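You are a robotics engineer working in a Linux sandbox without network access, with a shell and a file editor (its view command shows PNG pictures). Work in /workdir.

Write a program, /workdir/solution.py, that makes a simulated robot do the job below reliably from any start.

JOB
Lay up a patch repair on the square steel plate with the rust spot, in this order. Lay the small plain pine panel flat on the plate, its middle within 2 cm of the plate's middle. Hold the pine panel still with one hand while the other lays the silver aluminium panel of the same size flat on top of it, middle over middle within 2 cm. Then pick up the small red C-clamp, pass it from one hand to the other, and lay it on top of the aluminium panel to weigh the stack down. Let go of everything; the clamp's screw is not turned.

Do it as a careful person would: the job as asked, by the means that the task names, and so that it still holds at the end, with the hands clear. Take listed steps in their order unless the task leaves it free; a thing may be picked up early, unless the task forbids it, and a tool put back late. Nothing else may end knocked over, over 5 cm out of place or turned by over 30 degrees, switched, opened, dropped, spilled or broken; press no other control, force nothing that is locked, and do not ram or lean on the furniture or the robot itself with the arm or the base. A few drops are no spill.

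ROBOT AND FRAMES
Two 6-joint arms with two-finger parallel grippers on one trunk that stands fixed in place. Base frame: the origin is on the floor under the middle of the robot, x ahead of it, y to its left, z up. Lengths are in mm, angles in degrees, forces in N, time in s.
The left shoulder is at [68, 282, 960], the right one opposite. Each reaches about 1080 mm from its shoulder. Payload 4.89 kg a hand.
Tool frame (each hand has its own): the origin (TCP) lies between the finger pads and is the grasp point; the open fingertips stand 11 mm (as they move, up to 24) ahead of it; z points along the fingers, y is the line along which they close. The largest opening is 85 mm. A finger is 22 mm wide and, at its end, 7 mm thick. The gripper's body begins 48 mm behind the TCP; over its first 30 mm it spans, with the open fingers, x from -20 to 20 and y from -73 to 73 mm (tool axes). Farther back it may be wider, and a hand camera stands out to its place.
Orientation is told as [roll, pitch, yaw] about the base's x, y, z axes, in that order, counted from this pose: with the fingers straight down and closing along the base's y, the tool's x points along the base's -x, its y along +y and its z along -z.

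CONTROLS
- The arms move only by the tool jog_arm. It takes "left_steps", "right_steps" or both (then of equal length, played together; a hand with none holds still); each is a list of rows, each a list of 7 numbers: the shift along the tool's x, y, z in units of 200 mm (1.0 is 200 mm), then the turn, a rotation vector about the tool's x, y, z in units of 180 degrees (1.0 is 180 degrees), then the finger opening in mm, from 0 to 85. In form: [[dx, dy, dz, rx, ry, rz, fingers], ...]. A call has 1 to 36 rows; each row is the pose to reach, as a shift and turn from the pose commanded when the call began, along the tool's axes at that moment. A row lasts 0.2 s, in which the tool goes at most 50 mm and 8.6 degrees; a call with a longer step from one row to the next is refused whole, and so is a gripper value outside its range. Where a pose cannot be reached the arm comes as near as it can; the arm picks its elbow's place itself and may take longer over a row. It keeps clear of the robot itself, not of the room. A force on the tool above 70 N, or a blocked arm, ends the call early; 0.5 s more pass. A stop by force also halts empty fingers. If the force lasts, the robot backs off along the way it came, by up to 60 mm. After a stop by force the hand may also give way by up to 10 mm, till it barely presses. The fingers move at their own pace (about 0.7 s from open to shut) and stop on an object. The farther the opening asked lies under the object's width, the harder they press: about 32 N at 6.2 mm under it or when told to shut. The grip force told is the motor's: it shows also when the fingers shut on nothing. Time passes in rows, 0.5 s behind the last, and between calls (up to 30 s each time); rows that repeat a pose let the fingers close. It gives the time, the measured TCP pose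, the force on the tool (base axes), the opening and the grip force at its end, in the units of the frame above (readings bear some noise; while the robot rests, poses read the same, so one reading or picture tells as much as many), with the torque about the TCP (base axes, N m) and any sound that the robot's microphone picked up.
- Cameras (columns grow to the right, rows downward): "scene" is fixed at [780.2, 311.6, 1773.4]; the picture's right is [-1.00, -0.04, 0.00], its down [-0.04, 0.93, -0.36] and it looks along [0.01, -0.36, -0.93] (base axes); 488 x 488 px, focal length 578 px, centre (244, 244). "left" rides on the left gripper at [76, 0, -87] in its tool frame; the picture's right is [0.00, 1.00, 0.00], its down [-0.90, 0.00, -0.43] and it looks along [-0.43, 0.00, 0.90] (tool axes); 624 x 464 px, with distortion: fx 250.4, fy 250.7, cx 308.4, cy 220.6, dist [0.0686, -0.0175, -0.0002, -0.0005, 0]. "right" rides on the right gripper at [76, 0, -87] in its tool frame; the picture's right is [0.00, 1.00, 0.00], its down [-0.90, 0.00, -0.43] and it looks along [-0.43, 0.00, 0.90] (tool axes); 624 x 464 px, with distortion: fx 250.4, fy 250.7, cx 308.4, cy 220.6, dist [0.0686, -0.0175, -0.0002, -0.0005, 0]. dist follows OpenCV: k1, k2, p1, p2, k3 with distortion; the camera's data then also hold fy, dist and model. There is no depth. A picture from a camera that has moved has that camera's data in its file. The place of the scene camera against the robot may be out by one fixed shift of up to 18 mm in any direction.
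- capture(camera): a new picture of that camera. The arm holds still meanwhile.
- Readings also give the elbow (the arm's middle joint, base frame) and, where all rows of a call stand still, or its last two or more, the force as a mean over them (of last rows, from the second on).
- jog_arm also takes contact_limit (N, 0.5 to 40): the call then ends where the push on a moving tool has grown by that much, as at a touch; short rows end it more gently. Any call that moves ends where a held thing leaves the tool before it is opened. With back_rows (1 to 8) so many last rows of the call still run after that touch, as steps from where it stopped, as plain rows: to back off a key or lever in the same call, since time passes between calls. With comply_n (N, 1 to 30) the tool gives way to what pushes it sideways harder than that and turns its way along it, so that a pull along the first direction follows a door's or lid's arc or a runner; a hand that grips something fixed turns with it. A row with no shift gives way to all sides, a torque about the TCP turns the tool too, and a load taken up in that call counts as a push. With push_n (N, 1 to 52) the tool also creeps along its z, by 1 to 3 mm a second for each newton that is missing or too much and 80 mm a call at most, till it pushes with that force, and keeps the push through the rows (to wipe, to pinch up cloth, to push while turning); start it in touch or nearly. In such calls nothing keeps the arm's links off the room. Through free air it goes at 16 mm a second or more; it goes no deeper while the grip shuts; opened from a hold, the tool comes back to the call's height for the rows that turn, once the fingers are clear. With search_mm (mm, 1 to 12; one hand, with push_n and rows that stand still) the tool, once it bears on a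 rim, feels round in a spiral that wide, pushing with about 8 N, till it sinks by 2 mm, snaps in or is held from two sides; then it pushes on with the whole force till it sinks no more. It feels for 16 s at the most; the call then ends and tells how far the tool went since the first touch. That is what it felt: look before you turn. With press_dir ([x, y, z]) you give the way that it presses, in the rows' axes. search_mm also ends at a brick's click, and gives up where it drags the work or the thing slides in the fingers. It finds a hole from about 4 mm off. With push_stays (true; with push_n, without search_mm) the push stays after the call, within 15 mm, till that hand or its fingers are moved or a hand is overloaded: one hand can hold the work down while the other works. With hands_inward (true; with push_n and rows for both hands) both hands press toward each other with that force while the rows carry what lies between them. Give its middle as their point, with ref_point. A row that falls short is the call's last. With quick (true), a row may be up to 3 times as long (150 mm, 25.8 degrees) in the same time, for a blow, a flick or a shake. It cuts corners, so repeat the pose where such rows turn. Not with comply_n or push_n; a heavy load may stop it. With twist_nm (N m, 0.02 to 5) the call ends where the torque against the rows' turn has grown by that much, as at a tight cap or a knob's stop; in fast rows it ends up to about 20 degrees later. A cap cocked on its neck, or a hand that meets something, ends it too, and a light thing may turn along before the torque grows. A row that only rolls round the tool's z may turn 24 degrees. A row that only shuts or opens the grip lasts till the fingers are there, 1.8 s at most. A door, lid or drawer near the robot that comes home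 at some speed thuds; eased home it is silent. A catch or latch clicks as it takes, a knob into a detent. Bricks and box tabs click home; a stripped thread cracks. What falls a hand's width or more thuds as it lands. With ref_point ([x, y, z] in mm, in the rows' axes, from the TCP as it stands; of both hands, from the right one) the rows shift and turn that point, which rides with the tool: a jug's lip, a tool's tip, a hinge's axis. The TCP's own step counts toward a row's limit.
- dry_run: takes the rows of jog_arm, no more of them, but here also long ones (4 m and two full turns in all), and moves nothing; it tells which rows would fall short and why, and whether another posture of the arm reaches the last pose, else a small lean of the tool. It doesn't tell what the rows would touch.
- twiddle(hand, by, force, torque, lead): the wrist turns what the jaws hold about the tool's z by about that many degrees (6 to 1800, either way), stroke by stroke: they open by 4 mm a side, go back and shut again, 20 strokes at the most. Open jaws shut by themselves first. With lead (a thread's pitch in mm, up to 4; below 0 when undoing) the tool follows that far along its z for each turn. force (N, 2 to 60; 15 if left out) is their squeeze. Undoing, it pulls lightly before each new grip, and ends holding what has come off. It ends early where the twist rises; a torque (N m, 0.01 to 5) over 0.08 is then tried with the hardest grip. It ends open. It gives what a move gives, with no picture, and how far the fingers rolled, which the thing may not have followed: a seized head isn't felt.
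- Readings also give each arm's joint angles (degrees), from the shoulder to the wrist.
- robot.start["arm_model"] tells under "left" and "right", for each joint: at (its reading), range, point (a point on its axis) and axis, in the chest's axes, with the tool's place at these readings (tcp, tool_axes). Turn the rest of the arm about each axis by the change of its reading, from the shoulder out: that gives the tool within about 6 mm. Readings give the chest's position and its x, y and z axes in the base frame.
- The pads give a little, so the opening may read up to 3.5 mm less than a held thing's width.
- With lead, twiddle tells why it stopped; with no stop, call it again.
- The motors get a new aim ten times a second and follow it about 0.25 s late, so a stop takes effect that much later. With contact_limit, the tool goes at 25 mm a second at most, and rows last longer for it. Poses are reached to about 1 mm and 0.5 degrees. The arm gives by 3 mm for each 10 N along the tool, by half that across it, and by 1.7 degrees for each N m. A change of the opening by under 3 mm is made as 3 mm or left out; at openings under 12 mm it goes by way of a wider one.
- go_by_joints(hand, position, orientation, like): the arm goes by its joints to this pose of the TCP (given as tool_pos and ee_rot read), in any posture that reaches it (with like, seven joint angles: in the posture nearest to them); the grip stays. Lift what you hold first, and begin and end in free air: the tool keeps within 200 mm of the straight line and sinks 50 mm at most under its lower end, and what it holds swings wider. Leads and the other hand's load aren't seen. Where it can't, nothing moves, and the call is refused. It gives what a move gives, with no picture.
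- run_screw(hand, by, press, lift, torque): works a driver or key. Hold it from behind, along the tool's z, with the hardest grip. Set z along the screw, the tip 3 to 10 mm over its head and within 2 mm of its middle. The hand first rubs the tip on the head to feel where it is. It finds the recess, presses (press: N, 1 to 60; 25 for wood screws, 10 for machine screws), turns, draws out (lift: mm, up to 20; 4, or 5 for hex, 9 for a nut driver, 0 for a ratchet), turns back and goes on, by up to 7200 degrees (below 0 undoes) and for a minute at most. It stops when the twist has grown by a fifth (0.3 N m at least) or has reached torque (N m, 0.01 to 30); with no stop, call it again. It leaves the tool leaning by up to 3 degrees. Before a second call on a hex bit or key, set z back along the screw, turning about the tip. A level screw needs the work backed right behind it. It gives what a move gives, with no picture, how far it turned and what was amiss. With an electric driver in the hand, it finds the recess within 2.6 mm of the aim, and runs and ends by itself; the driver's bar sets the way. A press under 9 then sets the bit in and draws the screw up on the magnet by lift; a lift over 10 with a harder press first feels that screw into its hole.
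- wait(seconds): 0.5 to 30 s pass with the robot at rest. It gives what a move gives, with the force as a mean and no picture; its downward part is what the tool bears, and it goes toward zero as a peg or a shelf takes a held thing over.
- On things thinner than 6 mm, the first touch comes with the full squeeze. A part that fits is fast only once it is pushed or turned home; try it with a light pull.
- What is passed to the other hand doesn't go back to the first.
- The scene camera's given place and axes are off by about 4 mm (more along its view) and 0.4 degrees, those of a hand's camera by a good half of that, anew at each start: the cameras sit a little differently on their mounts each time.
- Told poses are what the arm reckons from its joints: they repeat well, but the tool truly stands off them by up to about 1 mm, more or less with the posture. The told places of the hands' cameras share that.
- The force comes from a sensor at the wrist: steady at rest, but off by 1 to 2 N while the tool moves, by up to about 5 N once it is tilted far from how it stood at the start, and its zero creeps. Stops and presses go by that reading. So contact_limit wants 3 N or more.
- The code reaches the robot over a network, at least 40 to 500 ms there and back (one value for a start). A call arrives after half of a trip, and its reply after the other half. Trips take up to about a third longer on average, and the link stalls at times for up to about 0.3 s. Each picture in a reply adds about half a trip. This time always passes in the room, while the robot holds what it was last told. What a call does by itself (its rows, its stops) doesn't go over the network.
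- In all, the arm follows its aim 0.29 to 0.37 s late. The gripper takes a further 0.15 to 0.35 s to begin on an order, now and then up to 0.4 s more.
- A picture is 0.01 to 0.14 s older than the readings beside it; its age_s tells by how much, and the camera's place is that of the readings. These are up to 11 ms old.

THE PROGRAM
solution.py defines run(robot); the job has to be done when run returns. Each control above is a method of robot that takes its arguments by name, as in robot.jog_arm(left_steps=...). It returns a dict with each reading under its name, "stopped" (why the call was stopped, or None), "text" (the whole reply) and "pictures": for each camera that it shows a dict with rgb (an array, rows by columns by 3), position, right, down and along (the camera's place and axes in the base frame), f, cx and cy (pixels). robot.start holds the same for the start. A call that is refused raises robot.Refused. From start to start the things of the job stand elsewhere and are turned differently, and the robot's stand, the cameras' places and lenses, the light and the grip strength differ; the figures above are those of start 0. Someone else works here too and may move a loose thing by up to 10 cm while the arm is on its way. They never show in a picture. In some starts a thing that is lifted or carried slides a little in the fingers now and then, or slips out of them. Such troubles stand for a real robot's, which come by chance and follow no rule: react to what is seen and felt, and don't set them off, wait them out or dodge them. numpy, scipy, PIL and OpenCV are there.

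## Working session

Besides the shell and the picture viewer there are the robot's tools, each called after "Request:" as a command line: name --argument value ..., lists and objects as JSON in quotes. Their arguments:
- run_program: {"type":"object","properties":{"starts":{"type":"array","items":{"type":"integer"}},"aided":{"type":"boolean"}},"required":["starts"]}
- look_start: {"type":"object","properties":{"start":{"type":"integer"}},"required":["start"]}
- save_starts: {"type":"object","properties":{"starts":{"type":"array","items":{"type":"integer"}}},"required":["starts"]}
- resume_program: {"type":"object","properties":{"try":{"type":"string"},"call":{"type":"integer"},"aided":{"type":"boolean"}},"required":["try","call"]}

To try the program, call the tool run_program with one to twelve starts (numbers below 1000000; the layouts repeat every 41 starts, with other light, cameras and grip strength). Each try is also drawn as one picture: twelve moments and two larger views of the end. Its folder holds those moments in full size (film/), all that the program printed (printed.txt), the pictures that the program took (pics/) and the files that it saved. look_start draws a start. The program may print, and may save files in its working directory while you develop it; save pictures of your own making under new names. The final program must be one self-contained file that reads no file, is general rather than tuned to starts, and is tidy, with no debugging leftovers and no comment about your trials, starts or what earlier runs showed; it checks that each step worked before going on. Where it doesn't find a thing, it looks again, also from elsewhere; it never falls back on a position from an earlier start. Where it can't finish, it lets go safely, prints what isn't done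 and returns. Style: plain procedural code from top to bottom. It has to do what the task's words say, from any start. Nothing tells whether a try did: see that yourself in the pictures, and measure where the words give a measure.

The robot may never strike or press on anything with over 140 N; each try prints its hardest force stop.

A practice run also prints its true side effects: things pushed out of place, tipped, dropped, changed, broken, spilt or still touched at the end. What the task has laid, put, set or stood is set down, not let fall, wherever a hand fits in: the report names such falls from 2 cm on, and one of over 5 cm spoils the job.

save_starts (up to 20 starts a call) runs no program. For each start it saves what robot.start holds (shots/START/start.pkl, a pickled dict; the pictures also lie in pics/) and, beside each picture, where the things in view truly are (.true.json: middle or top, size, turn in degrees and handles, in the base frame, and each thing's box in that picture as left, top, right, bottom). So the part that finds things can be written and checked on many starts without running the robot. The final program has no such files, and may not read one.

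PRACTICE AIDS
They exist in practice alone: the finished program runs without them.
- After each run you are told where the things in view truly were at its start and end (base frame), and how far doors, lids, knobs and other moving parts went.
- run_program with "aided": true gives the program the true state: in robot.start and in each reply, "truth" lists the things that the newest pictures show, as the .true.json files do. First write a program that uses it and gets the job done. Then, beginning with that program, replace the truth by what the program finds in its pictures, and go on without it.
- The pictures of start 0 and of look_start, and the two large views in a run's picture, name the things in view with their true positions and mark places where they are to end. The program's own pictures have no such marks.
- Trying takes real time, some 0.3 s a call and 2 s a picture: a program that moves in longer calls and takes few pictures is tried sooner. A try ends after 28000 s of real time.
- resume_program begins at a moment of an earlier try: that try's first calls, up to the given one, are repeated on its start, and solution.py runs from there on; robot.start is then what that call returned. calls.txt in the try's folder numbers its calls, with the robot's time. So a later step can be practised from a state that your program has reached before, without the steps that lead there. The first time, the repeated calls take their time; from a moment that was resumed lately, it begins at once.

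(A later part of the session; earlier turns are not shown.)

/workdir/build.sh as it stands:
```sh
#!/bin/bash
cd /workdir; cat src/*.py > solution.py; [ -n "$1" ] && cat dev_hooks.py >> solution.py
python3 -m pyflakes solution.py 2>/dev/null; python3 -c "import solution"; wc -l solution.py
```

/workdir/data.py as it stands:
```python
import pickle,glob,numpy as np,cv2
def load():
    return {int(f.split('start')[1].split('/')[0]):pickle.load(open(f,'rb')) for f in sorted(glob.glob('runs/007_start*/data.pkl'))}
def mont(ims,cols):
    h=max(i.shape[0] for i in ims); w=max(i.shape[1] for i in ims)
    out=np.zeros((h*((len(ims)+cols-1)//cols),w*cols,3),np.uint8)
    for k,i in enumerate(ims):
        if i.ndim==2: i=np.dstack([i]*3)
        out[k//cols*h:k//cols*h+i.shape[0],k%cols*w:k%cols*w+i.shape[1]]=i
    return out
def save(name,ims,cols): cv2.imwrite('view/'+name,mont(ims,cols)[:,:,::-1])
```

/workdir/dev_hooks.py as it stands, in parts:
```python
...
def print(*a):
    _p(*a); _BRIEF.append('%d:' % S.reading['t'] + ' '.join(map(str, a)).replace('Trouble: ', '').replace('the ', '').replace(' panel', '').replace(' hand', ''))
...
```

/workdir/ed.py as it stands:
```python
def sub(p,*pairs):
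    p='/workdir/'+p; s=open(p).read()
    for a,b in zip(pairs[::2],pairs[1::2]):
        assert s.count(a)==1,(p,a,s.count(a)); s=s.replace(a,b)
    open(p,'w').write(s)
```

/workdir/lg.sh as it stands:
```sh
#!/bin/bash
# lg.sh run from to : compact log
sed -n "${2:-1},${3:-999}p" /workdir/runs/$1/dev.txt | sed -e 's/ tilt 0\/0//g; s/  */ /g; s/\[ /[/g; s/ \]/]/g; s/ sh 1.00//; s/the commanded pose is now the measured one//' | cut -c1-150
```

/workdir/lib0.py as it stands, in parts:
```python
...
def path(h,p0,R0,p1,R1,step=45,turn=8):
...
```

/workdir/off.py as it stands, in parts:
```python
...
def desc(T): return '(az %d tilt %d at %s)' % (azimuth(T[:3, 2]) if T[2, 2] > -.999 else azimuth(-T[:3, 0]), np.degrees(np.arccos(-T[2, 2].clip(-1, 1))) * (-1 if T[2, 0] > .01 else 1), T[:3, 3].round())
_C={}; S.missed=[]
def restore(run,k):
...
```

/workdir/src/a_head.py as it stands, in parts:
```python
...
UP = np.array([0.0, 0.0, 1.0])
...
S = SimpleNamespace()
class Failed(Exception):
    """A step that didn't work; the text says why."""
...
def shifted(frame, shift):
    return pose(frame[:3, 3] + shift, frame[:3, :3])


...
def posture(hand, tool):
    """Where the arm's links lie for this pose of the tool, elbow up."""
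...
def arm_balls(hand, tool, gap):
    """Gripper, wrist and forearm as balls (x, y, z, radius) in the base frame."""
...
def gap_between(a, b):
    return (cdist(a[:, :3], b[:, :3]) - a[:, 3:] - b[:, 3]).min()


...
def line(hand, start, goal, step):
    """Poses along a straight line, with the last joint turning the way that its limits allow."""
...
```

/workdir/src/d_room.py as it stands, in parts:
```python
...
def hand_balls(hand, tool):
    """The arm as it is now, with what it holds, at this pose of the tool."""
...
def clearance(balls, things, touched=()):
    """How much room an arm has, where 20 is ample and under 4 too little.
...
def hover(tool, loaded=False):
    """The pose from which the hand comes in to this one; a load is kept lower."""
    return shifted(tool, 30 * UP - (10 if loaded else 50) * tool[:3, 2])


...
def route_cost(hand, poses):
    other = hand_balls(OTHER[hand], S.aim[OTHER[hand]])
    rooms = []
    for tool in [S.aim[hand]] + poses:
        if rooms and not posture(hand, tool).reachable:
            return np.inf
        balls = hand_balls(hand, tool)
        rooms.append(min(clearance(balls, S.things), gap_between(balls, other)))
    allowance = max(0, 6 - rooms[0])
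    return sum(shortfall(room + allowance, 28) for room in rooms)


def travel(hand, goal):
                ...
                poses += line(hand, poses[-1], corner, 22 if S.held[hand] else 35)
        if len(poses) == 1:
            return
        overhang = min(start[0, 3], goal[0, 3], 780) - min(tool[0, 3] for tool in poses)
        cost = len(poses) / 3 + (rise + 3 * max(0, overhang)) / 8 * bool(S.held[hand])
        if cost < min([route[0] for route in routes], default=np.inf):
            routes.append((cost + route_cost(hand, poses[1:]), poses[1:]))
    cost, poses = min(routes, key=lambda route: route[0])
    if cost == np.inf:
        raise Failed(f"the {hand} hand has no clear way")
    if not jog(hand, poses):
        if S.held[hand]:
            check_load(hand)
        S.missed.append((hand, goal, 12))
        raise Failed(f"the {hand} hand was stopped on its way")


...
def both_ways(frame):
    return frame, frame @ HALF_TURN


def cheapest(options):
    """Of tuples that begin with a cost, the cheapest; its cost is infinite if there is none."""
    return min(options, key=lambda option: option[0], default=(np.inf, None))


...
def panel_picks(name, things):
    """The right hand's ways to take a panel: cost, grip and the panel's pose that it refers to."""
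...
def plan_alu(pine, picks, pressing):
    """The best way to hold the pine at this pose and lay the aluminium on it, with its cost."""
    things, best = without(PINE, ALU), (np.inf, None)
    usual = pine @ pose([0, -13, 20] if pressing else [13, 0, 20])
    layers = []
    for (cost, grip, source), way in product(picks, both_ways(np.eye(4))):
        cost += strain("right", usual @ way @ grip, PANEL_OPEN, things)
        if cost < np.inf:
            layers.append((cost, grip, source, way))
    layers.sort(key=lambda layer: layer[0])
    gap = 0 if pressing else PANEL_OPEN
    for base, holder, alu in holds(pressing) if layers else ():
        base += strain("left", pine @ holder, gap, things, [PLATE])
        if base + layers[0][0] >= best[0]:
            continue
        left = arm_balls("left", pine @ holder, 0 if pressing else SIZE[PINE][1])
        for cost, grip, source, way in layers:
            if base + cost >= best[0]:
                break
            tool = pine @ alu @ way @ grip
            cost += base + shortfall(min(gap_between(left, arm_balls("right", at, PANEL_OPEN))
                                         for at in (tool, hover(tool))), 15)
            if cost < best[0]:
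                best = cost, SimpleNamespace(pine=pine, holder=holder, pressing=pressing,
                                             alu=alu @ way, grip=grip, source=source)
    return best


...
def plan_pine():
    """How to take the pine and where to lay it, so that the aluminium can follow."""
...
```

Request:
run_program --starts '[92,93,97,98,99,100,101,102,103,105,106,107]' --aided true

```text
start 92: the program ran to its end; ended at 226 s after 112 calls; force stops 0; side effects: none; picture: runs/021_start92/film.png
truly, at the start (base frame, mm): pine cleat middle [944.0, -402.0, 820.0], turned 0.0 degrees; hitch plate middle [870.0, -87.0, 816.0], turned -178.0 degrees; aluminium spacer middle [919.0, -202.0, 820.0], turned 0.0 degrees; C-clamp middle [804.0, 157.0, 818.0], turned 62.0 degrees
truly, at the end (base frame, mm): pine cleat middle [870.0, -87.0, 832.0], turned 90.0 degrees; hitch plate middle [870.0, -87.0, 816.0], turned -178.0 degrees; aluminium spacer middle [869.0, -99.0, 852.0], turned 90.0 degrees; C-clamp middle [873.0, -103.0, 870.0], turned -1.0 degrees; pipe coupling middle [875.0, 330.0, 832.0], turned -107.0 degrees
truly, parts that move: soldering station switch turns from 0 (shut) to 50 (open) degrees: -0 at the start, -0 to -0 on the way, -0 at the end; grinding wheel turns from 0 (shut) to 360 (open) degrees: 0 at the start, 0 to 0 on the way, 0 at the end; oil cupboard door turns from 0 (shut) to 110 (open) degrees: 0 at the start, 0 to 0 on the way, 0 at the end
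221:The stack is laid up. | cpu 32 pics 36

start 93: the program ran to its end; ended at 320 s after 159 calls; force stops 0; side effects: none; picture: runs/021_start93/film.png
truly, at the start (base frame, mm): pine cleat middle [690.0, 71.0, 820.0], turned 0.0 degrees; hitch plate middle [1024.0, 33.0, 816.0], turned -30.0 degrees; aluminium spacer middle [731.0, -255.0, 820.0], turned 0.0 degrees; C-clamp middle [701.0, 249.0, 818.0], turned -151.0 degrees; pipe coupling middle [775.0, 430.0, 832.0], turned -107.0 degrees; screw assortment box middle [905.0, 224.0, 855.0], turned 8.0 degrees; terminal board middle [980.0, -120.0, 824.0], turned -90.0 degrees; drill battery A middle [975.0, -420.0, 838.0], turned -90.0 degrees; soldering iron middle [1095.0, -266.0, 860.0], turned -90.0 degrees; soldering station switch middle [1060.0, -134.0, 853.0], turned to -0.0 degrees (shut 0.0, open 50.0); drill battery B middle [975.0, -515.0, 838.0], turned -90.0 degrees
truly, at the end (base frame, mm): pine cleat middle [1023.0, 29.0, 832.0], turned -150.0 degrees; hitch plate middle [1024.0, 33.0, 816.0], turned -30.0 degrees; aluminium spacer middle [1034.0, 18.0, 852.0], turned 30.0 degrees; C-clamp middle [1035.0, 21.0, 870.0], turned 120.0 degrees; pipe coupling middle [775.0, 430.0, 832.0], turned -107.0 degrees; screw assortment box middle [905.0, 224.0, 855.0], turned 8.0 degrees
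truly, parts that move: soldering station switch turns from 0 (shut) to 50 (open) degrees: -0 at the start, -0 to -0 on the way, -0 at the end; grinding wheel turns from 0 (shut) to 360 (open) degrees: 0 at the start, 0 to 0 on the way, 0 at the end
82:pine moved as came. 146:pine slipped out of right. 315:The stack is laid up. | cpu 65 pics 50

start 97: the program ran to its end; ended at 249 s after 113 calls; force stops 0; side effects: none; picture: runs/021_start97/film.png
truly, at the start (base frame, mm): pine cleat middle [674.0, -36.0, 820.0], turned 0.0 degrees; hitch plate middle [1014.0, -71.0, 816.0], turned 115.0 degrees; aluminium spacer middle [714.0, -317.0, 820.0], turned 0.0 degrees; C-clamp middle [849.0, -20.0, 818.0], turned -156.0 degrees; pipe coupling middle [775.0, 330.0, 832.0], turned -107.0 degrees; drill battery A middle [975.0, -520.0, 838.0], turned -90.0 degrees; screw assortment box middle [905.0, 124.0, 855.0], turned 8.0 degrees
truly, at the end (base frame, mm): pine cleat middle [1015.0, -71.0, 832.0], turned 60.0 degrees; hitch plate middle [1014.0, -71.0, 816.0], turned 116.0 degrees; aluminium spacer middle [1026.0, -76.0, 852.0], turned 59.0 degrees; C-clamp middle [1026.0, -71.0, 870.0], turned 148.0 degrees; pipe coupling middle [775.0, 330.0, 832.0], turned -107.0 degrees; shade cloth roll middle [885.0, 580.0, 1023.0], turned 5.0 degrees; screw assortment box middle [905.0, 124.0, 855.0], turned 8.0 degrees
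truly, parts that move: grinding wheel turns from 0 (shut) to 360 (open) degrees: 0 at the start, 0 to 0 on the way, 0 at the end; soldering station switch turns from 0 (shut) to 50 (open) degrees: -0 at the start, -0 to -0 on the way, -0 at the end
244:The stack is laid up. | cpu 38 pics 35

start 98: the program ran to its end; ended at 223 s after 112 calls; force stops 0; side effects: none; picture: runs/021_start98/film.png
truly, at the start (base frame, mm): pine cleat middle [812.0, -283.0, 820.0], turned 0.0 degrees; hitch plate middle [878.0, -58.0, 816.0], turned 122.0 degrees; aluminium spacer middle [823.0, -425.0, 820.0], turned 0.0 degrees; C-clamp middle [810.0, 154.0, 818.0], turned 32.0 degrees; pipe coupling middle [875.0, 330.0, 832.0], turned -107.0 degrees
truly, at the end (base frame, mm): pine cleat middle [881.0, -58.0, 832.0], turned -90.0 degrees; hitch plate middle [878.0, -58.0, 816.0], turned 122.0 degrees; aluminium spacer middle [881.0, -70.0, 852.0], turned 90.0 degrees; C-clamp middle [884.0, -73.0, 870.0], turned 0.0 degrees; pipe coupling middle [875.0, 330.0, 832.0], turned -107.0 degrees
truly, parts that move: soldering station switch turns from 0 (shut) to 50 (open) degrees: -0 at the start, -0 to -0 on the way, -0 at the end; grinding wheel turns from 0 (shut) to 360 (open) degrees: 0 at the start, 0 to 0 on the way, 0 at the end; oil cupboard door turns from 0 (shut) to 110 (open) degrees: 0 at the start, 0 to 0 on the way, 0 at the end
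218:The stack is laid up. | cpu 31 pics 36

start 99: the program ran to its end; ended at 202 s after 110 calls; force stops 0; side effects: none; picture: runs/021_start99/film.png
truly, at the start (base frame, mm): pine cleat middle [736.0, -150.0, 820.0], turned 0.0 degrees; hitch plate middle [1013.0, -2.0, 816.0], turned -64.0 degrees; aluminium spacer middle [712.0, -261.0, 820.0], turned 0.0 degrees; C-clamp middle [741.0, -45.0, 818.0], turned -73.0 degrees; pipe coupling middle [775.0, 380.0, 832.0], turned -107.0 degrees; screw assortment box middle [905.0, 174.0, 855.0], turned 8.0 degrees
truly, at the end (base frame, mm): pine cleat middle [1012.0, -3.0, 832.0], turned 51.0 degrees; hitch plate middle [1013.0, -2.0, 816.0], turned -64.0 degrees; aluminium spacer middle [1023.0, -12.0, 852.0], turned 51.0 degrees; C-clamp middle [1023.0, -5.0, 870.0], turned 140.0 degrees; pipe coupling middle [775.0, 380.0, 832.0], turned -107.0 degrees; screw assortment box middle [905.0, 174.0, 855.0], turned 8.0 degrees; shade cloth roll middle [885.0, 630.0, 1023.0], turned 5.0 degrees
truly, parts that move: grinding wheel turns from 0 (shut) to 360 (open) degrees: 0 at the start, 0 to 0 on the way, 0 at the end; soldering station switch turns from 0 (shut) to 50 (open) degrees: -0 at the start, -0 to -0 on the way, -0 at the end
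197:The stack is laid up. | cpu 37 pics 35

start 100: the program ran to its end; ended at 240 s after 111 calls; force stops 0; side effects: none; picture: runs/021_start100/film.png
truly, at the start (base frame, mm): pine cleat middle [790.0, -263.0, 820.0], turned 0.0 degrees; hitch plate middle [912.0, -12.0, 816.0], turned -131.0 degrees; aluminium spacer middle [873.0, -170.0, 820.0], turned 0.0 degrees; C-clamp middle [729.0, 45.0, 818.0], turned -1.0 degrees; pipe coupling middle [825.0, 380.0, 832.0], turned -107.0 degrees; screw assortment box middle [955.0, 174.0, 855.0], turned 8.0 degrees
truly, at the end (base frame, mm): pine cleat middle [914.0, -12.0, 832.0], turned -119.0 degrees; hitch plate middle [912.0, -12.0, 816.0], turned -131.0 degrees; aluminium spacer middle [924.0, -17.0, 852.0], turned 61.0 degrees; C-clamp middle [923.0, -10.0, 870.0], turned 151.0 degrees; pipe coupling middle [825.0, 380.0, 832.0], turned -107.0 degrees
truly, parts that move: soldering station switch turns from 0 (shut) to 50 (open) degrees: -0 at the start, -0 to -0 on the way, -0 at the end
235:The stack is laid up. | cpu 38 pics 35

start 101: the program ran to its end; ended at 267 s after 134 calls; force stops 0; side effects: none; picture: runs/021_start101/film.png
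truly, at the start (base frame, mm): pine cleat middle [798.0, -182.0, 820.0], turned 0.0 degrees; hitch plate middle [981.0, -76.0, 816.0], turned 112.0 degrees; aluminium spacer middle [771.0, -390.0, 820.0], turned 0.0 degrees; C-clamp middle [792.0, 167.0, 818.0], turned -64.0 degrees; pipe coupling middle [825.0, 330.0, 832.0], turned -107.0 degrees
truly, at the end (base frame, mm): pine cleat middle [977.0, -75.0, 832.0], turned 53.0 degrees; hitch plate middle [981.0, -76.0, 816.0], turned 112.0 degrees; aluminium spacer middle [988.0, -79.0, 852.0], turned 53.0 degrees; C-clamp middle [989.0, -73.0, 870.0], turned 142.0 degrees; pipe coupling middle [825.0, 330.0, 832.0], turned -107.0 degrees; shade cloth roll middle [935.0, 580.0, 1023.0], turned 5.0 degrees
truly, parts that move: grinding wheel turns from 0 (shut) to 360 (open) degrees: 0 at the start, 0 to 0 on the way, 0 at the end; soldering station switch turns from 0 (shut) to 50 (open) degrees: -0 at the start, -0 to -0 on the way, -0 at the end; oil cupboard door turns from 0 (shut) to 110 (open) degrees: 0 at the start, 0 to 0 on the way, 0 at the end
105:aluminium moved as came. 262:The stack is laid up. | cpu 50 pics 43

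start 102: the program ran to its end; ended at 277 s after 132 calls; force stops 0; side effects: none; picture: runs/021_start102/film.png
truly, at the start (base frame, mm): pine cleat middle [787.0, -411.0, 820.0], turned 0.0 degrees; hitch plate middle [853.0, -47.0, 816.0], turned -103.0 degrees; aluminium spacer middle [875.0, -259.0, 820.0], turned 0.0 degrees; C-clamp middle [748.0, 317.0, 818.0], turned -4.0 degrees; pipe coupling middle [825.0, 380.0, 832.0], turned -107.0 degrees
truly, at the end (base frame, mm): pine cleat middle [857.0, -47.0, 832.0], turned -91.0 degrees; hitch plate middle [853.0, -47.0, 816.0], turned -103.0 degrees; aluminium spacer middle [859.0, -59.0, 852.0], turned 89.0 degrees; C-clamp middle [856.0, -55.0, 870.0], turned -180.0 degrees; pipe coupling middle [825.0, 380.0, 832.0], turned -107.0 degrees
truly, parts that move: soldering station switch turns from 0 (shut) to 50 (open) degrees: -0 at the start, -0 to -0 on the way, -0 at the end; grinding wheel turns from 0 (shut) to 360 (open) degrees: 0 at the start, 0 to 0 on the way, 0 at the end; grey stone grinder switch turns from 0 (shut) to 50 (open) degrees: -0 at the start, -0 to -0 on the way, -0 at the end
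121:aluminium slipped out of right. 272:The stack is laid up. | cpu 33 pics 42

start 103: the program ran to its end; ended at 641 s after 297 calls; force stops 0; side effects: none; picture: runs/021_start103/film.png
truly, at the start (base frame, mm): pine cleat middle [697.0, -247.0, 820.0], turned 0.0 degrees; hitch plate middle [1004.0, 11.0, 816.0], turned 110.0 degrees; aluminium spacer middle [772.0, -419.0, 820.0], turned 0.0 degrees; C-clamp middle [804.0, 3.0, 818.0], turned -71.0 degrees; screw assortment box middle [905.0, 174.0, 855.0], turned 8.0 degrees; pipe coupling middle [775.0, 380.0, 832.0], turned -107.0 degrees
truly, at the end (base frame, mm): pine cleat middle [989.0, 14.0, 832.0], turned 41.0 degrees; hitch plate middle [1004.0, 11.0, 816.0], turned 110.0 degrees; aluminium spacer middle [800.0, -160.0, 820.0], turned 41.0 degrees; C-clamp middle [804.0, 3.0, 818.0], turned -71.0 degrees; screw assortment box middle [905.0, 174.0, 855.0], turned 8.0 degrees
truly, parts that move: grinding wheel turns from 0 (shut) to 360 (open) degrees: 0 at the start, 0 to 0 on the way, 0 at the end; soldering station switch turns from 0 (shut) to 50 (open) degrees: -0 at the start, -0 to -0 on the way, -0 at the end
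77:pine moved as came. 180:right has no clear way. 250:right has no clear way. 324:right has no clear way. 398:right has no clear way. 473:right has no clear way. 545:right has no clear way. 616:right has no clear way. 640:Not done: aluminium isn't laid. 640:Not done: clamp isn't laid. | cpu 66 pics 85

start 105: the program ran to its end; ended at 249 s after 115 calls; force stops 0; side effects: none; picture: runs/021_start105/film.png
truly, at the start (base frame, mm): pine cleat middle [930.0, -329.0, 820.0], turned 0.0 degrees; hitch plate middle [868.0, -2.0, 816.0], turned 44.0 degrees; aluminium spacer middle [741.0, -271.0, 820.0], turned 0.0 degrees; C-clamp middle [792.0, 237.0, 818.0], turned -102.0 degrees; pipe coupling middle [825.0, 380.0, 832.0], turned -107.0 degrees
truly, at the end (base frame, mm): pine cleat middle [867.0, -2.0, 832.0], turned 0.0 degrees; hitch plate middle [868.0, -2.0, 816.0], turned 44.0 degrees; aluminium spacer middle [881.0, -2.0, 852.0], turned 179.0 degrees; C-clamp middle [887.0, 1.0, 870.0], turned 89.0 degrees; pipe coupling middle [825.0, 380.0, 832.0], turned -107.0 degrees; screw assortment box middle [955.0, 174.0, 855.0], turned 8.0 degrees
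truly, parts that move: soldering station switch turns from 0 (shut) to 50 (open) degrees: -0 at the start, -0 to -0 on the way, -0 at the end; grinding wheel turns from 0 (shut) to 360 (open) degrees: 0 at the start, 0 to 0 on the way, 0 at the end; oil cupboard door turns from 0 (shut) to 110 (open) degrees: 0 at the start, 0 to 0 on the way, 0 at the end
244:The stack is laid up. | cpu 33 pics 36

start 106: the program ran to its end; ended at 258 s after 130 calls; force stops 0; side effects: none; picture: runs/021_start106/film.png
truly, at the start (base frame, mm): pine cleat middle [943.0, -288.0, 820.0], turned 0.0 degrees; hitch plate middle [912.0, -100.0, 816.0], turned -178.0 degrees; aluminium spacer middle [936.0, -442.0, 820.0], turned 0.0 degrees; C-clamp middle [734.0, -37.0, 818.0], turned -5.0 degrees; pipe coupling middle [825.0, 330.0, 832.0], turned -107.0 degrees
truly, at the end (base frame, mm): pine cleat middle [903.0, -100.0, 832.0], turned 100.0 degrees; hitch plate middle [912.0, -100.0, 816.0], turned -178.0 degrees; aluminium spacer middle [906.0, -113.0, 852.0], turned 100.0 degrees; C-clamp middle [909.0, -118.0, 870.0], turned 0.0 degrees; pipe coupling middle [825.0, 330.0, 832.0], turned -107.0 degrees; shade cloth roll middle [935.0, 580.0, 1023.0], turned 5.0 degrees
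truly, parts that move: grinding wheel turns from 0 (shut) to 360 (open) degrees: 0 at the start, 0 to 0 on the way, 0 at the end; soldering station switch turns from 0 (shut) to 50 (open) degrees: -0 at the start, -0 to -0 on the way, -0 at the end; cell tester probe turns from 0 (shut) to 90 (open) degrees: 0.1 at the start, 0.1 to 0.1 on the way, 0.1 at the end
77:pine slipped out of right. 254:The stack is laid up. | cpu 42 pics 43

start 107: the program ran to its end; ended at 674 s after 312 calls; force stops 0; side effects: none; picture: runs/021_start107/film.png
truly, at the start (base frame, mm): pine cleat middle [786.0, -319.0, 820.0], turned 0.0 degrees; hitch plate middle [1005.0, 8.0, 816.0], turned -172.0 degrees; aluminium spacer middle [826.0, -170.0, 820.0], turned 0.0 degrees; C-clamp middle [746.0, 259.0, 818.0], turned 158.0 degrees
truly, at the end (base frame, mm): pine cleat middle [997.0, 10.0, 832.0], turned 41.0 degrees; hitch plate middle [1005.0, 8.0, 816.0], turned -172.0 degrees; aluminium spacer middle [852.0, -159.0, 820.0], turned 42.0 degrees; C-clamp middle [746.0, 259.0, 818.0], turned 158.0 degrees; pipe coupling middle [825.0, 380.0, 832.0], turned -107.0 degrees; screw assortment box middle [955.0, 174.0, 855.0], turned 8.0 degrees
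truly, parts that move: soldering station switch turns from 0 (shut) to 50 (open) degrees: -0 at the start, -0 to -0 on the way, -0 at the end; grinding wheel turns from 0 (shut) to 360 (open) degrees: 0 at the start, 0 to 0 on the way, 0 at the end
126:aluminium slipped out of right. 188:right has no clear way. 254:right has no clear way. 333:right has no clear way. 411:right has no clear way. 490:right has no clear way. 569:right has no clear way. 649:right has no clear way. 674:Not done: aluminium isn't laid. 674:Not done: clamp isn't laid. | cpu 63 pics 83
```

```bash
cd /workdir; ./lg.sh 021_start103 19 42; echo; ./lg.sh 021_start107 11 19;  ./lg.sh 021_start107 30 42
```

```text
 #18 right measure pine q 0.62 moved 14.9 err [-80.9 -57.6 0.] yaw 0.1
 #18 right candidates pine 7 4.6s err [-1.1 0.7 0.] yaw 0.1
 #19 right measure pine q 1.51 moved 0.4 err [-0.6 0.7 0.] yaw 0.4
plan_pine cost 20.7 6s
 #20 right fit12 pine fit 0.58 moved 0.7/0.0 err [-1.3 0.4 0.] yaw 0.4 
 in right (az 1 tilt 40 at [758. -195. 834.]) off [0.2 -0.5 -0.3] t 118 call 48
 #21 right fit6 pine fit 0.60 sh 0.74 moved 2.4/0.0 err [1.5 0.1 -1.] yaw 0.4 
 closed right pine 56.1 28.0 [0.1 -1.7 2.1]
 #22 right SEAT pine fit 0.68 sh 0.63 moved 0.4/0.2 err [1.2 1.6 -1.] yaw 0.1 | before 0.69 err [1.2 1.6 -0.6] yaw 0.1
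 #22 right fit12 steel fit 0.59 sh 0.62 moved 0.3/0.7 err [-1.9 0.1 0.] yaw 0.7 
 #23 right SEAT pine fit 0.59 sh 0.62 moved 0.0/0.2 err [1.4 1.5 -0.8] yaw -0.3 | before 0.63 err [1.4 1.5 -0.8] yaw -0.3
 release right (az 40 tilt 40 at [999. 8. 846.]) [0.3 0.2 0.1] [-0.3 -0.6 2.3] other [0.2 -0.4 -0.6] call 57
 #24 right measure steel q 1.35 moved 0.2 err [-1.9 0.3 0.] yaw -0.1
 #25 right measure pine q 1.34 moved 0.9 err [-1.4 0.8 0.] yaw -0.6
 #26 right fit12 alumi fit 0.61 moved 1.2/0.0 err [-1.5 0.5 0.] yaw 0.1 
 in right (az 0 tilt 40 at [742. -419. 834.]) off [-0.1 -0.5 -0.5] t 153 call 67
 #27 right fit6 alumi fit 0.64 sh 0.89 moved 2.3/0.4 err [1.6 0.6 -1.1] yaw 0.5 
 closed right alumi 56.1 30.4 [-2.1 -1.3 2.9]
 #28 left fit12 pine fit 0.64 sh 0.65 moved 1.3/0.2 err [-2. -0.4 0.] yaw -0.4 
 in left (az -9 tilt 34 at [1008. 67. 871.]) off [0.6 0.7 -0.1] t 171 call 75
 pressed [0. 0.9 -2.4] [-0.3 0.5 6.9]
Trouble: the right hand has no clear way.
 #29 right SEAT alumi fit 0.64 sh 0.72 moved 0.3/0.2 err [0.2 1.2 -0.5] yaw 0.4 | before 0.67 err [0.2 1.2 -0.8] yaw 0.4
 #30 right SEAT alumi fit 0.61 sh 0.72 moved 0.3/0.2 err [0.8 1.6 -0.8] yaw 0.3 | before 0.63 err [0.8 1.6 -1.1] yaw 0.3

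plan_pine cost 20.8 7s
 #13 right fit12 pine fit 0.62 moved 0.5/0.2 err [0.5 -0.1 0.] yaw 0.3 
 in right (az 0 tilt 40 at [780. -319. 834.]) off [-0.4 0.2 0.1] t 81 call 34
 #14 right fit6 pine fit 0.54 sh 0.74 moved 1.3/0.0 err [1.4 -0.2 -0.2] yaw 0.3 
 closed right pine 56.0 36.1 [-0.6 -1.3 1.2]
 #15 right SEAT pine fit 0.63 sh 0.73 moved 4.0/2.1 err [1.1 0.7 -0.7] yaw -0.1 tilt 2/2 | before 0.22 err [1.1 0.7 3.3] yaw -0.1 tilt 2/0
 #15 right fit12 steel fit 0.63 sh 0.64 moved 1.2/0.6 err [0.3 0.4 0.] yaw 0.2 
 #16 right SEAT pine fit 0.53 sh 0.73 moved 0.1/0.0 err [1.6 0.6 0.1] yaw 0.5 | before 0.58 err [1.6 0.6 0.] yaw 0.5
 release right (az 40 tilt 38 at [1000. 4. 851.]) [0.2 0.3 0.3] [-0.2 -1.6 -1.2] other [0.2 -0.6 1.1] call 43
 #22 right measure alumi q 0.19 moved 14.6 err [83.1 6.9 0.] yaw 35.5
 #22 right candidates alumi 5 6.4s err [0.3 -0.5 0.] yaw -0.1
 #23 right measure alumi q 1.53 moved 0.4 err [0. -0.4 0.] yaw 0.3
 #24 right measure pine q 1.37 moved 0.0 err [0.7 0.3 0.] yaw 0.2
 #25 left measure clamp q 1.42 moved 0.0 err [-0.8 -0.4 0.] yaw -0.0
 #26 right fit12 alumi fit 0.62 moved 0.2/0.0 err [-0.1 -0.5 0.] yaw 0.3 
 in right (az 4 tilt 40 at [881. -149. 834.]) off [-0.5 -0.1 -0.4] t 163 call 75
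 #27 right fit6 alumi fit 0.65 sh 0.87 moved 1.2/0.2 err [1.1 -0.4 -0.5] yaw 0.1 
 closed right alumi 56.0 40.3 [0.8 -1.1 0.7]
 #28 left fit12 pine fit 0.65 sh 0.61 moved 2.7/0.2 err [1.2 -2.4 0.] yaw 0.4 
 in left (az -9 tilt 34 at [1012. 62. 871.]) off [1.2 0.7 -0.5] t 179 call 83
 pressed [0.1 0.5 -1.8] [0. -0.5 7.7]
Trouble: the right hand has no clear way.
```

```bash
cd /workdir; cat > /tmp/a.py <<'E'
import sys; sys.path.insert(0,'/workdir')
from off import *
import off
for run in ('021_start103','021_start107'):
    e,v=restore(run,25 if '103' in run else 26); picks=panel_picks(ALU,S.things)
    cost,plan=cheapest(plan_alu(p,picks,pr) for p in both_ways(S.things[PINE]) for pr in (False,True))
    e,v=restore(run,28)
    tool=plan.pine@plan.alu@S.held['right'][1]; L=plan.pine@plan.holder; print(cost,desc(tool),desc(L),desc(S.aim['right']))
    S.aim['left']=L; other=hand_balls('left',L)
    for nm,T in (('tool',tool),('hov',hover(tool)),('hovL',hover(tool,True)),('40up',shifted(tool,40*UP)),('wait',S.aim['right'])):
        a=posture('right',T); b=hand_balls('right',T); print(nm,a.reachable,round(a.stretch),'clear %.1f gap %.1f gap arm only %.1f'%(clearance(b,S.things),gap_between(b,other),gap_between(b[:-25],other)))
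    print([(round(posture('right',T).stretch),round(clearance(hand_balls('right',T),S.things)),round(gap_between(hand_balls('right',T),other))) for T in line('right',S.aim['right'],hover(tool,True),22)])
E
python3 /tmp/a.py
```

```text
19.07048131834045 (az 40 tilt 40 at [990. -20. 866.]) (az -9 tilt 34 at [1009.   66.  866.]) (az 40 tilt 40 at [ 959. -162.  904.])
tool True 775 clear 6.0 gap 2.4 gap arm only 18.0
hov True 750 clear 74.2 gap 20.9 gap arm only 20.9
hovL True 771 clear 43.6 gap 2.7 gap arm only 2.7
40up True 777 clear 46.0 gap -2.4 gap arm only -2.4
wait True 705 clear 33.3 gap 123.5 gap arm only 141.2
[(713, 34, 108), (722, 38, 93), (731, 40, 79), (740, 44, 60), (750, 44, 41), (760, 44, 22), (771, 44, 3)]
19.19981595083038 (az 40 tilt 40 at [992. -23. 866.]) (az -9 tilt 34 at [1012.   63.  866.]) (az 40 tilt 40 at [ 962. -165.  904.])
tool True 775 clear 6.0 gap 2.4 gap arm only 18.1
hov True 750 clear 74.2 gap 21.0 gap arm only 21.0
hovL True 771 clear 43.6 gap 2.8 gap arm only 2.8
40up True 778 clear 46.0 gap -2.4 gap arm only -2.4
wait True 708 clear 38.0 gap 124.8 gap arm only 141.5
[(715, 38, 109), (724, 39, 95), (733, 42, 80), (742, 44, 60), (751, 44, 42), (761, 44, 22), (771, 44, 3)]
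```

```bash
cd /workdir; python3 - <<'E'
from ed import sub
sub('src/d_room.py','''                                         for at in (tool, hover(tool))), 15)''','''                                         for at in (tool, hover(tool), hover(tool, True))), 15)''',
'''    allowance = max(0, 6 - rooms[0])
''','''    allowance = max(0, 6 - min(rooms[0], max(0, rooms[-1])))
''','''    if cost == np.inf:
        raise Failed(f"the {hand} hand has no clear way")''','''    if cost == np.inf:
        S.missed.append((hand, goal, 8))
        raise Failed(f"the {hand} hand has no clear way")''')
E
cat > t_plan2.py <<'E'
from off import *
import off
for run in sys.argv[1:]:
  for path in sorted(glob.glob(f'/workdir/runs/{run}*/log.pkl')):
    restore(path,0); log=off._C[path][0]
    k=min(i for i,e in enumerate(log) if any(c[2]==12 for c in e['calls'])); e,v=restore(path,k)
    if S.things[PLATE][0,3]<900: continue
    t0=time.time(); cost,plan=plan_pine(); out=[path.split('/')[3][4:],S.things[PLATE][:2,3].round(),'%.1f %.0fs'%(cost,time.time()-t0)]
    if plan:
        goal=plan[2]; del S.things[PINE]; S.things[PINE]=goal; picks=panel_picks(ALU,S.things)
        c,p=cheapest(plan_alu(q,picks,pr) for q in both_ways(goal) for pr in (False,True))
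        tool=p.pine@p.alu@p.grip; L=p.pine@p.holder; lb=arm_balls('left',L,0 if p.pressing else 56); S.held['right']=(ALU,p.grip)
        out+=['near %.0f'%(S.things[PLATE][0,3]-goal[0,3]),'press' if p.pressing else 'grip','%.1f'%c,desc(tool)[:-25],desc(L)[:-25],'off %.1f'%norm(p.alu[:2,3]),'gaps',np.array([gap_between(arm_balls('right',T,65),lb) for T in (tool,hover(tool,True),shifted(tool,22*UP))]+[gap_between(hand_balls('right',hover(tool,True)),lb)])]
    print(*out)
E
python3 t_plan2.py 019 020 021
```

```text
start5 [1030.  -84.] 18.7 5s near 0 press 16.5 (az 50 tilt 4 (az -19 tilt 5 off 13.3 gaps [15.7 23.2 20.  20.9]
start93 [1022.   33.] 23.8 5s near 9 press 18.0 (az 29 tilt 4 (az -39 tilt 4 off 15.5 gaps [16.6 20.4 15.8 16.2]
start96 [934.  -7.] 14.9 15s near 0 press 14.2 (az 50 til (az 0 til off 11.0 gaps [14.5 20.6 19.  20.6]
start100 [912. -12.] 14.6 10s near 0 press 13.9 (az 59 til (az 9 til off 11.0 gaps [14.5 20.6 19.  20.6]
start101 [981. -76.] 16.2 7s near 0 press 15.2 (az 50 til (az -9 til off 12.7 gaps [14.1 18.4 15.7 18.4]
start103 [1002.   11.] 23.5 7s near 0 press 21.2 (az 50 til (az -19 til off 14.4 gaps [ 9.5 16.6 14.5 16.6]
start106 [912. -99.] 8.4 2s near 9 grip 3.9 (az 99 tilt 4 (az -80 tilt off 13.0 gaps [38.4 58.4 48.5 23.9]
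start107 [1004.    8.] 22.2 8s near 0 press 20.5 (az 40 tilt 4 (az -19 til off 13.8 gaps [11.6 15.9 13.7 15.9]
start93 [1022.   33.] 23.9 5s near 9 press 18.2 (az 29 tilt 4 (az -39 tilt 4 off 15.5 gaps [16.6 20.4 15.8 16.2]
start97 [1014.  -71.] 28.1 5s near 0 press 25.8 (az 59 tilt 4 (az 9 til off 11.0 gaps [ 9.4 15.8 12.6 15.8]
start99 [1013.   -3.] 23.1 7s near 0 press 20.4 (az 50 tilt 4 (az 0 til off 11.0 gaps [ 8.7 15.8 12.6 15.8]
```

```bash
cd /workdir; ./build.sh dev
```

```text
1418 solution.py
```

Request:
run_program --starts '[103,107,108,109,110,111,112,113,114,115,116,117]' --aided true

```text
start 103: the program ran to its end; ended at 288 s after 129 calls; force stops 0; side effects: none; picture: runs/022_start103/film.png
truly, at the start (base frame, mm): pine cleat middle [697.0, -247.0, 820.0], turned 0.0 degrees; hitch plate middle [1004.0, 11.0, 816.0], turned 110.0 degrees; aluminium spacer middle [772.0, -419.0, 820.0], turned 0.0 degrees; C-clamp middle [804.0, 3.0, 818.0], turned -71.0 degrees; screw assortment box middle [905.0, 174.0, 855.0], turned 8.0 degrees; pipe coupling middle [775.0, 380.0, 832.0], turned -107.0 degrees
truly, at the end (base frame, mm): pine cleat middle [1003.0, 11.0, 832.0], turned 51.0 degrees; hitch plate middle [1004.0, 11.0, 816.0], turned 110.0 degrees; aluminium spacer middle [1013.0, 3.0, 852.0], turned 51.0 degrees; C-clamp middle [1014.0, 7.0, 870.0], turned 141.0 degrees; screw assortment box middle [905.0, 174.0, 855.0], turned 8.0 degrees
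truly, parts that move: grinding wheel turns from 0 (shut) to 360 (open) degrees: 0 at the start, 0 to 0 on the way, 0 at the end; soldering station switch turns from 0 (shut) to 50 (open) degrees: -0 at the start, -0 to -0 on the way, -0 at the end
85:right didn't get hold of pine. 282:The stack is laid up. | cpu 54 pics 42

start 107: the program ran to its end; ended at 237 s after 112 calls; force stops 0; side effects: none; picture: runs/022_start107/film.png
truly, at the start (base frame, mm): pine cleat middle [786.0, -319.0, 820.0], turned 0.0 degrees; hitch plate middle [1005.0, 8.0, 816.0], turned -172.0 degrees; aluminium spacer middle [826.0, -170.0, 820.0], turned 0.0 degrees; C-clamp middle [746.0, 259.0, 818.0], turned 158.0 degrees
truly, at the end (base frame, mm): pine cleat middle [1004.0, 9.0, 832.0], turned 50.0 degrees; hitch plate middle [1005.0, 8.0, 816.0], turned -172.0 degrees; aluminium spacer middle [1016.0, -2.0, 852.0], turned 50.0 degrees; C-clamp middle [1019.0, 5.0, 870.0], turned 140.0 degrees; pipe coupling middle [825.0, 380.0, 832.0], turned -107.0 degrees; screw assortment box middle [955.0, 174.0, 855.0], turned 8.0 degrees
truly, parts that move: soldering station switch turns from 0 (shut) to 50 (open) degrees: -0 at the start, -0 to -0 on the way, -0 at the end; grinding wheel turns from 0 (shut) to 360 (open) degrees: 0 at the start, 0 to 0 on the way, 0 at the end
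232:The stack is laid up. | cpu 38 pics 35

start 108: the program ran to its end; ended at 292 s after 135 calls; force stops 0; side effects: none; picture: runs/022_start108/film.png
truly, at the start (base frame, mm): pine cleat middle [777.0, -447.0, 820.0], turned 0.0 degrees; hitch plate middle [973.0, -76.0, 816.0], turned -86.0 degrees; aluminium spacer middle [831.0, -223.0, 820.0], turned 0.0 degrees; C-clamp middle [822.0, 86.0, 818.0], turned -167.0 degrees; drill battery A middle [1025.0, -520.0, 838.0], turned -90.0 degrees; terminal board middle [1030.0, -220.0, 824.0], turned -90.0 degrees; screw assortment box middle [955.0, 124.0, 855.0], turned 8.0 degrees
truly, at the end (base frame, mm): pine cleat middle [973.0, -76.0, 832.0], turned 50.0 degrees; hitch plate middle [973.0, -76.0, 816.0], turned -86.0 degrees; aluminium spacer middle [983.0, -85.0, 852.0], turned 50.0 degrees; C-clamp middle [984.0, -78.0, 870.0], turned 140.0 degrees
truly, parts that move: grinding wheel turns from 0 (shut) to 360 (open) degrees: 0 at the start, 0 to 0 on the way, 0 at the end; soldering station switch turns from 0 (shut) to 50 (open) degrees: -0 at the start, -0 to -0 on the way, -0 at the end
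173:aside clamp 286:The stack is laid up. | cpu 40 pics 41

start 109: the program ran to its end; ended at 268 s after 131 calls; force stops 0; side effects: none; picture: runs/022_start109/film.png
truly, at the start (base frame, mm): pine cleat middle [905.0, -371.0, 820.0], turned 0.0 degrees; hitch plate middle [879.0, -194.0, 816.0], turned 54.0 degrees; aluminium spacer middle [760.0, -28.0, 820.0], turned 0.0 degrees; C-clamp middle [755.0, 148.0, 818.0], turned -113.0 degrees; pipe coupling middle [825.0, 380.0, 832.0], turned -107.0 degrees; screw assortment box middle [955.0, 174.0, 855.0], turned 8.0 degrees
truly, at the end (base frame, mm): pine cleat middle [881.0, -194.0, 832.0], turned -90.0 degrees; hitch plate middle [879.0, -194.0, 816.0], turned 53.0 degrees; aluminium spacer middle [881.0, -207.0, 852.0], turned 90.0 degrees; C-clamp middle [877.0, -203.0, 870.0], turned -180.0 degrees; pipe coupling middle [825.0, 380.0, 832.0], turned -107.0 degrees
truly, parts that move: soldering station switch turns from 0 (shut) to 50 (open) degrees: -0 at the start, -0 to -0 on the way, -0 at the end; grinding wheel turns from 0 (shut) to 360 (open) degrees: 0 at the start, 0 to 0 on the way, 0 at the end; cell tester probe turns from 0 (shut) to 90 (open) degrees: 0.1 at the start, 0.1 to 0.1 on the way, 0.1 at the end
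80:pine moved as came. 264:The stack is laid up. | cpu 41 pics 43

start 110: the program ran to its end; ended at 228 s after 116 calls; force stops 0; side effects: none; picture: runs/022_start110/film.png
truly, at the start (base frame, mm): pine cleat middle [854.0, -153.0, 820.0], turned 0.0 degrees; hitch plate middle [700.0, -21.0, 816.0], turned -10.0 degrees; aluminium spacer middle [832.0, -276.0, 820.0], turned 0.0 degrees; C-clamp middle [779.0, 299.0, 818.0], turned -92.0 degrees; pipe coupling middle [775.0, 380.0, 832.0], turned -107.0 degrees; screw assortment box middle [905.0, 174.0, 855.0], turned 8.0 degrees; terminal board middle [980.0, -170.0, 824.0], turned -90.0 degrees; shade cloth roll middle [885.0, 630.0, 1023.0], turned 5.0 degrees; grinding wheel middle [990.0, 531.0, 917.0], turned to 0.0 degrees (shut 0.0, open 360.0)
truly, at the end (base frame, mm): pine cleat middle [700.0, -20.0, 832.0], turned 0.0 degrees; hitch plate middle [700.0, -21.0, 816.0], turned -10.0 degrees; aluminium spacer middle [713.0, -21.0, 852.0], turned -180.0 degrees; C-clamp middle [720.0, -17.0, 870.0], turned 91.0 degrees; pipe coupling middle [775.0, 380.0, 832.0], turned -107.0 degrees; screw assortment box middle [905.0, 174.0, 855.0], turned 8.0 degrees; shade cloth roll middle [885.0, 630.0, 1023.0], turned 5.0 degrees
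truly, parts that move: grinding wheel turns from 0 (shut) to 360 (open) degrees: 0 at the start, 0 to 0 on the way, 0 at the end; soldering station switch turns from 0 (shut) to 50 (open) degrees: -0 at the start, -0 to -0 on the way, -0 at the end; grey stone grinder switch turns from 0 (shut) to 50 (open) degrees: -0 at the start, -0 to -0 on the way, -0 at the end
223:The stack is laid up. | cpu 32 pics 36

start 111: the program ran to its end; ended at 217 s after 111 calls; force stops 0; side effects: none; picture: runs/022_start111/film.png
truly, at the start (base frame, mm): pine cleat middle [690.0, -119.0, 820.0], turned 0.0 degrees; hitch plate middle [783.0, 27.0, 816.0], turned -159.0 degrees; aluminium spacer middle [806.0, -176.0, 820.0], turned 0.0 degrees; C-clamp middle [686.0, 339.0, 818.0], turned -142.0 degrees; pipe coupling middle [775.0, 430.0, 832.0], turned -107.0 degrees; screw assortment box middle [905.0, 224.0, 855.0], turned 8.0 degrees
truly, at the end (base frame, mm): pine cleat middle [784.0, 27.0, 832.0], turned 0.0 degrees; hitch plate middle [783.0, 27.0, 816.0], turned -159.0 degrees; aluminium spacer middle [798.0, 27.0, 852.0], turned 180.0 degrees; C-clamp middle [804.0, 30.0, 870.0], turned 89.0 degrees; pipe coupling middle [775.0, 430.0, 832.0], turned -107.0 degrees; screw assortment box middle [905.0, 224.0, 855.0], turned 8.0 degrees
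truly, parts that move: soldering station switch turns from 0 (shut) to 50 (open) degrees: -0 at the start, -0 to -0 on the way, -0 at the end; grinding wheel turns from 0 (shut) to 360 (open) degrees: 0 at the start, 0 to 0 on the way, 0 at the end; grey stone grinder switch turns from 0 (shut) to 50 (open) degrees: -0 at the start, -0 to -0 on the way, -0 at the end; oil cupboard door turns from 0 (shut) to 110 (open) degrees: 0 at the start, 0 to 0 on the way, 0 at the end
212:The stack is laid up. | cpu 32 pics 36

start 112: the program ran to its end; ended at 214 s after 113 calls; force stops 0; side effects: none; picture: runs/022_start112/film.png
truly, at the start (base frame, mm): pine cleat middle [756.0, -251.0, 820.0], turned 0.0 degrees; hitch plate middle [765.0, -76.0, 816.0], turned -163.0 degrees; aluminium spacer middle [926.0, -134.0, 820.0], turned 0.0 degrees; C-clamp middle [764.0, 111.0, 818.0], turned -130.0 degrees
truly, at the end (base frame, mm): pine cleat middle [765.0, -76.0, 832.0], turned 0.0 degrees; hitch plate middle [765.0, -76.0, 816.0], turned -163.0 degrees; aluminium spacer middle [779.0, -75.0, 852.0], turned 180.0 degrees; C-clamp middle [785.0, -72.0, 870.0], turned 89.0 degrees
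truly, parts that move: grinding wheel turns from 0 (shut) to 360 (open) degrees: 0 at the start, 0 to 0 on the way, 0 at the end; soldering station switch turns from 0 (shut) to 50 (open) degrees: -0 at the start, -0 to -0 on the way, -0 at the end
210:The stack is laid up. | cpu 31 pics 36

start 113: the program ran to its end; ended at 240 s after 112 calls; force stops 0; side effects: none; picture: runs/022_start113/film.png
truly, at the start (base frame, mm): pine cleat middle [916.0, -189.0, 820.0], turned 0.0 degrees; hitch plate middle [834.0, -10.0, 816.0], turned 87.0 degrees; aluminium spacer middle [809.0, -280.0, 820.0], turned 0.0 degrees; C-clamp middle [858.0, 288.0, 818.0], turned -86.0 degrees; pipe coupling middle [825.0, 380.0, 832.0], turned -107.0 degrees; screw assortment box middle [955.0, 174.0, 855.0], turned 8.0 degrees; shade cloth roll middle [935.0, 630.0, 1023.0], turned 5.0 degrees; grinding wheel middle [1040.0, 531.0, 917.0], turned to 0.0 degrees (shut 0.0, open 360.0)
truly, at the end (base frame, mm): pine cleat middle [834.0, -11.0, 832.0], turned 101.0 degrees; hitch plate middle [834.0, -10.0, 816.0], turned 86.0 degrees; aluminium spacer middle [838.0, -25.0, 852.0], turned 101.0 degrees; C-clamp middle [835.0, -21.0, 870.0], turned -171.0 degrees; pipe coupling middle [825.0, 380.0, 832.0], turned -107.0 degrees; screw assortment box middle [955.0, 174.0, 855.0], turned 8.0 degrees
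truly, parts that move: grinding wheel turns from 0 (shut) to 360 (open) degrees: 0 at the start, 0 to 0 on the way, 0 at the end; soldering station switch turns from 0 (shut) to 50 (open) degrees: -0 at the start, -0 to -0 on the way, -0 at the end; grey stone grinder switch turns from 0 (shut) to 50 (open) degrees: -0 at the start, -0 to -0 on the way, -0 at the end
235:The stack is laid up. | cpu 32 pics 36

start 114: the program ran to its end; ended at 389 s after 172 calls; force stops 0; side effects: none; picture: runs/022_start114/film.png
truly, at the start (base frame, mm): pine cleat middle [733.0, -236.0, 820.0], turned 0.0 degrees; hitch plate middle [1007.0, -47.0, 816.0], turned -164.0 degrees; aluminium spacer middle [769.0, -95.0, 820.0], turned 0.0 degrees; C-clamp middle [820.0, 116.0, 818.0], turned 153.0 degrees; pipe coupling middle [825.0, 330.0, 832.0], turned -107.0 degrees; screw assortment box middle [955.0, 124.0, 855.0], turned 8.0 degrees
truly, at the end (base frame, mm): pine cleat middle [1006.0, -47.0, 832.0], turned 50.0 degrees; hitch plate middle [1007.0, -47.0, 816.0], turned -164.0 degrees; aluminium spacer middle [1016.0, -55.0, 852.0], turned 51.0 degrees; C-clamp middle [1015.0, -50.0, 870.0], turned 140.0 degrees; pipe coupling middle [825.0, 330.0, 832.0], turned -107.0 degrees; shade cloth roll middle [935.0, 580.0, 1023.0], turned 5.0 degrees
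truly, parts that move: grinding wheel turns from 0 (shut) to 360 (open) degrees: 0 at the start, 0 to 0 on the way, 0 at the end; soldering station switch turns from 0 (shut) to 50 (open) degrees: -0 at the start, -0 to -0 on the way, -0 at the end
91:right didn't get hold of pine. 250:clamp is not where it was. 278:aside clamp 384:The stack is laid up. | cpu 73 pics 53

start 115: the program ran to its end; ended at 214 s after 114 calls; force stops 0; side effects: none; picture: runs/022_start115/film.png
truly, at the start (base frame, mm): pine cleat middle [747.0, -192.0, 820.0], turned 0.0 degrees; hitch plate middle [916.0, -16.0, 816.0], turned -124.0 degrees; aluminium spacer middle [814.0, -317.0, 820.0], turned 0.0 degrees; C-clamp middle [740.0, 37.0, 818.0], turned -119.0 degrees; drill battery A middle [1025.0, -470.0, 838.0], turned -90.0 degrees; terminal board middle [1030.0, -170.0, 824.0], turned -90.0 degrees; screw assortment box middle [955.0, 174.0, 855.0], turned 8.0 degrees; drill battery B middle [1025.0, -565.0, 838.0], turned -90.0 degrees
truly, at the end (base frame, mm): pine cleat middle [905.0, -15.0, 832.0], turned 160.0 degrees; hitch plate middle [916.0, -16.0, 816.0], turned -123.0 degrees; aluminium spacer middle [916.0, -22.0, 852.0], turned 160.0 degrees; C-clamp middle [921.0, -19.0, 870.0], turned 71.0 degrees
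truly, parts that move: soldering station switch turns from 0 (shut) to 50 (open) degrees: -0 at the start, -0 to -0 on the way, -0 at the end
209:The stack is laid up. | cpu 34 pics 36

start 116: the program ran to its end; ended at 287 s after 135 calls; force stops 0; side effects: none; picture: runs/022_start116/film.png
truly, at the start (base frame, mm): pine cleat middle [766.0, -324.0, 820.0], turned 0.0 degrees; hitch plate middle [988.0, -13.0, 816.0], turned 12.0 degrees; aluminium spacer middle [721.0, -255.0, 820.0], turned 0.0 degrees; C-clamp middle [761.0, 71.0, 818.0], turned -41.0 degrees; pipe coupling middle [775.0, 380.0, 832.0], turned -107.0 degrees; screw assortment box middle [905.0, 174.0, 855.0], turned 8.0 degrees; drill battery A middle [975.0, -470.0, 838.0], turned -90.0 degrees; drill battery B middle [975.0, -565.0, 838.0], turned -90.0 degrees; terminal board middle [980.0, -170.0, 824.0], turned -90.0 degrees; soldering iron middle [1095.0, -316.0, 860.0], turned -90.0 degrees
truly, at the end (base frame, mm): pine cleat middle [988.0, -13.0, 832.0], turned -129.0 degrees; hitch plate middle [988.0, -13.0, 816.0], turned 12.0 degrees; aluminium spacer middle [1001.0, -22.0, 852.0], turned 51.0 degrees; C-clamp middle [1001.0, -17.0, 870.0], turned 141.0 degrees; screw assortment box middle [905.0, 174.0, 855.0], turned 8.0 degrees
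truly, parts that move: grinding wheel turns from 0 (shut) to 360 (open) degrees: 0 at the start, 0 to 0 on the way, 0 at the end; soldering station switch turns from 0 (shut) to 50 (open) degrees: -0 at the start, -0 to -0 on the way, -0 at the end
134:aluminium slipped out of right. 281:The stack is laid up. | cpu 54 pics 42

start 117: the program ran to its end; ended at 231 s after 112 calls; force stops 0; side effects: none; picture: runs/022_start117/film.png
truly, at the start (base frame, mm): pine cleat middle [829.0, -341.0, 820.0], turned 0.0 degrees; hitch plate middle [868.0, -34.0, 816.0], turned 5.0 degrees; aluminium spacer middle [775.0, -154.0, 820.0], turned 0.0 degrees; C-clamp middle [760.0, 300.0, 818.0], turned 157.0 degrees; pipe coupling middle [825.0, 380.0, 832.0], turned -107.0 degrees; screw assortment box middle [955.0, 174.0, 855.0], turned 8.0 degrees; terminal board middle [1030.0, -170.0, 824.0], turned -90.0 degrees
truly, at the end (base frame, mm): pine cleat middle [865.0, -35.0, 832.0], turned 100.0 degrees; hitch plate middle [868.0, -34.0, 816.0], turned 5.0 degrees; aluminium spacer middle [867.0, -46.0, 852.0], turned -80.0 degrees; C-clamp middle [870.0, -49.0, 870.0], turned 10.0 degrees; pipe coupling middle [825.0, 380.0, 832.0], turned -107.0 degrees; screw assortment box middle [955.0, 174.0, 855.0], turned 8.0 degrees
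truly, parts that move: soldering station switch turns from 0 (shut) to 50 (open) degrees: -0 at the start, -0 to -0 on the way, -0 at the end; grinding wheel turns from 0 (shut) to 360 (open) degrees: 0 at the start, 0 to 0 on the way, 0 at the end; grey stone grinder switch turns from 0 (shut) to 50 (open) degrees: -0 at the start, -0 to -0 on the way, -0 at the end
226:The stack is laid up. | cpu 31 pics 36
```

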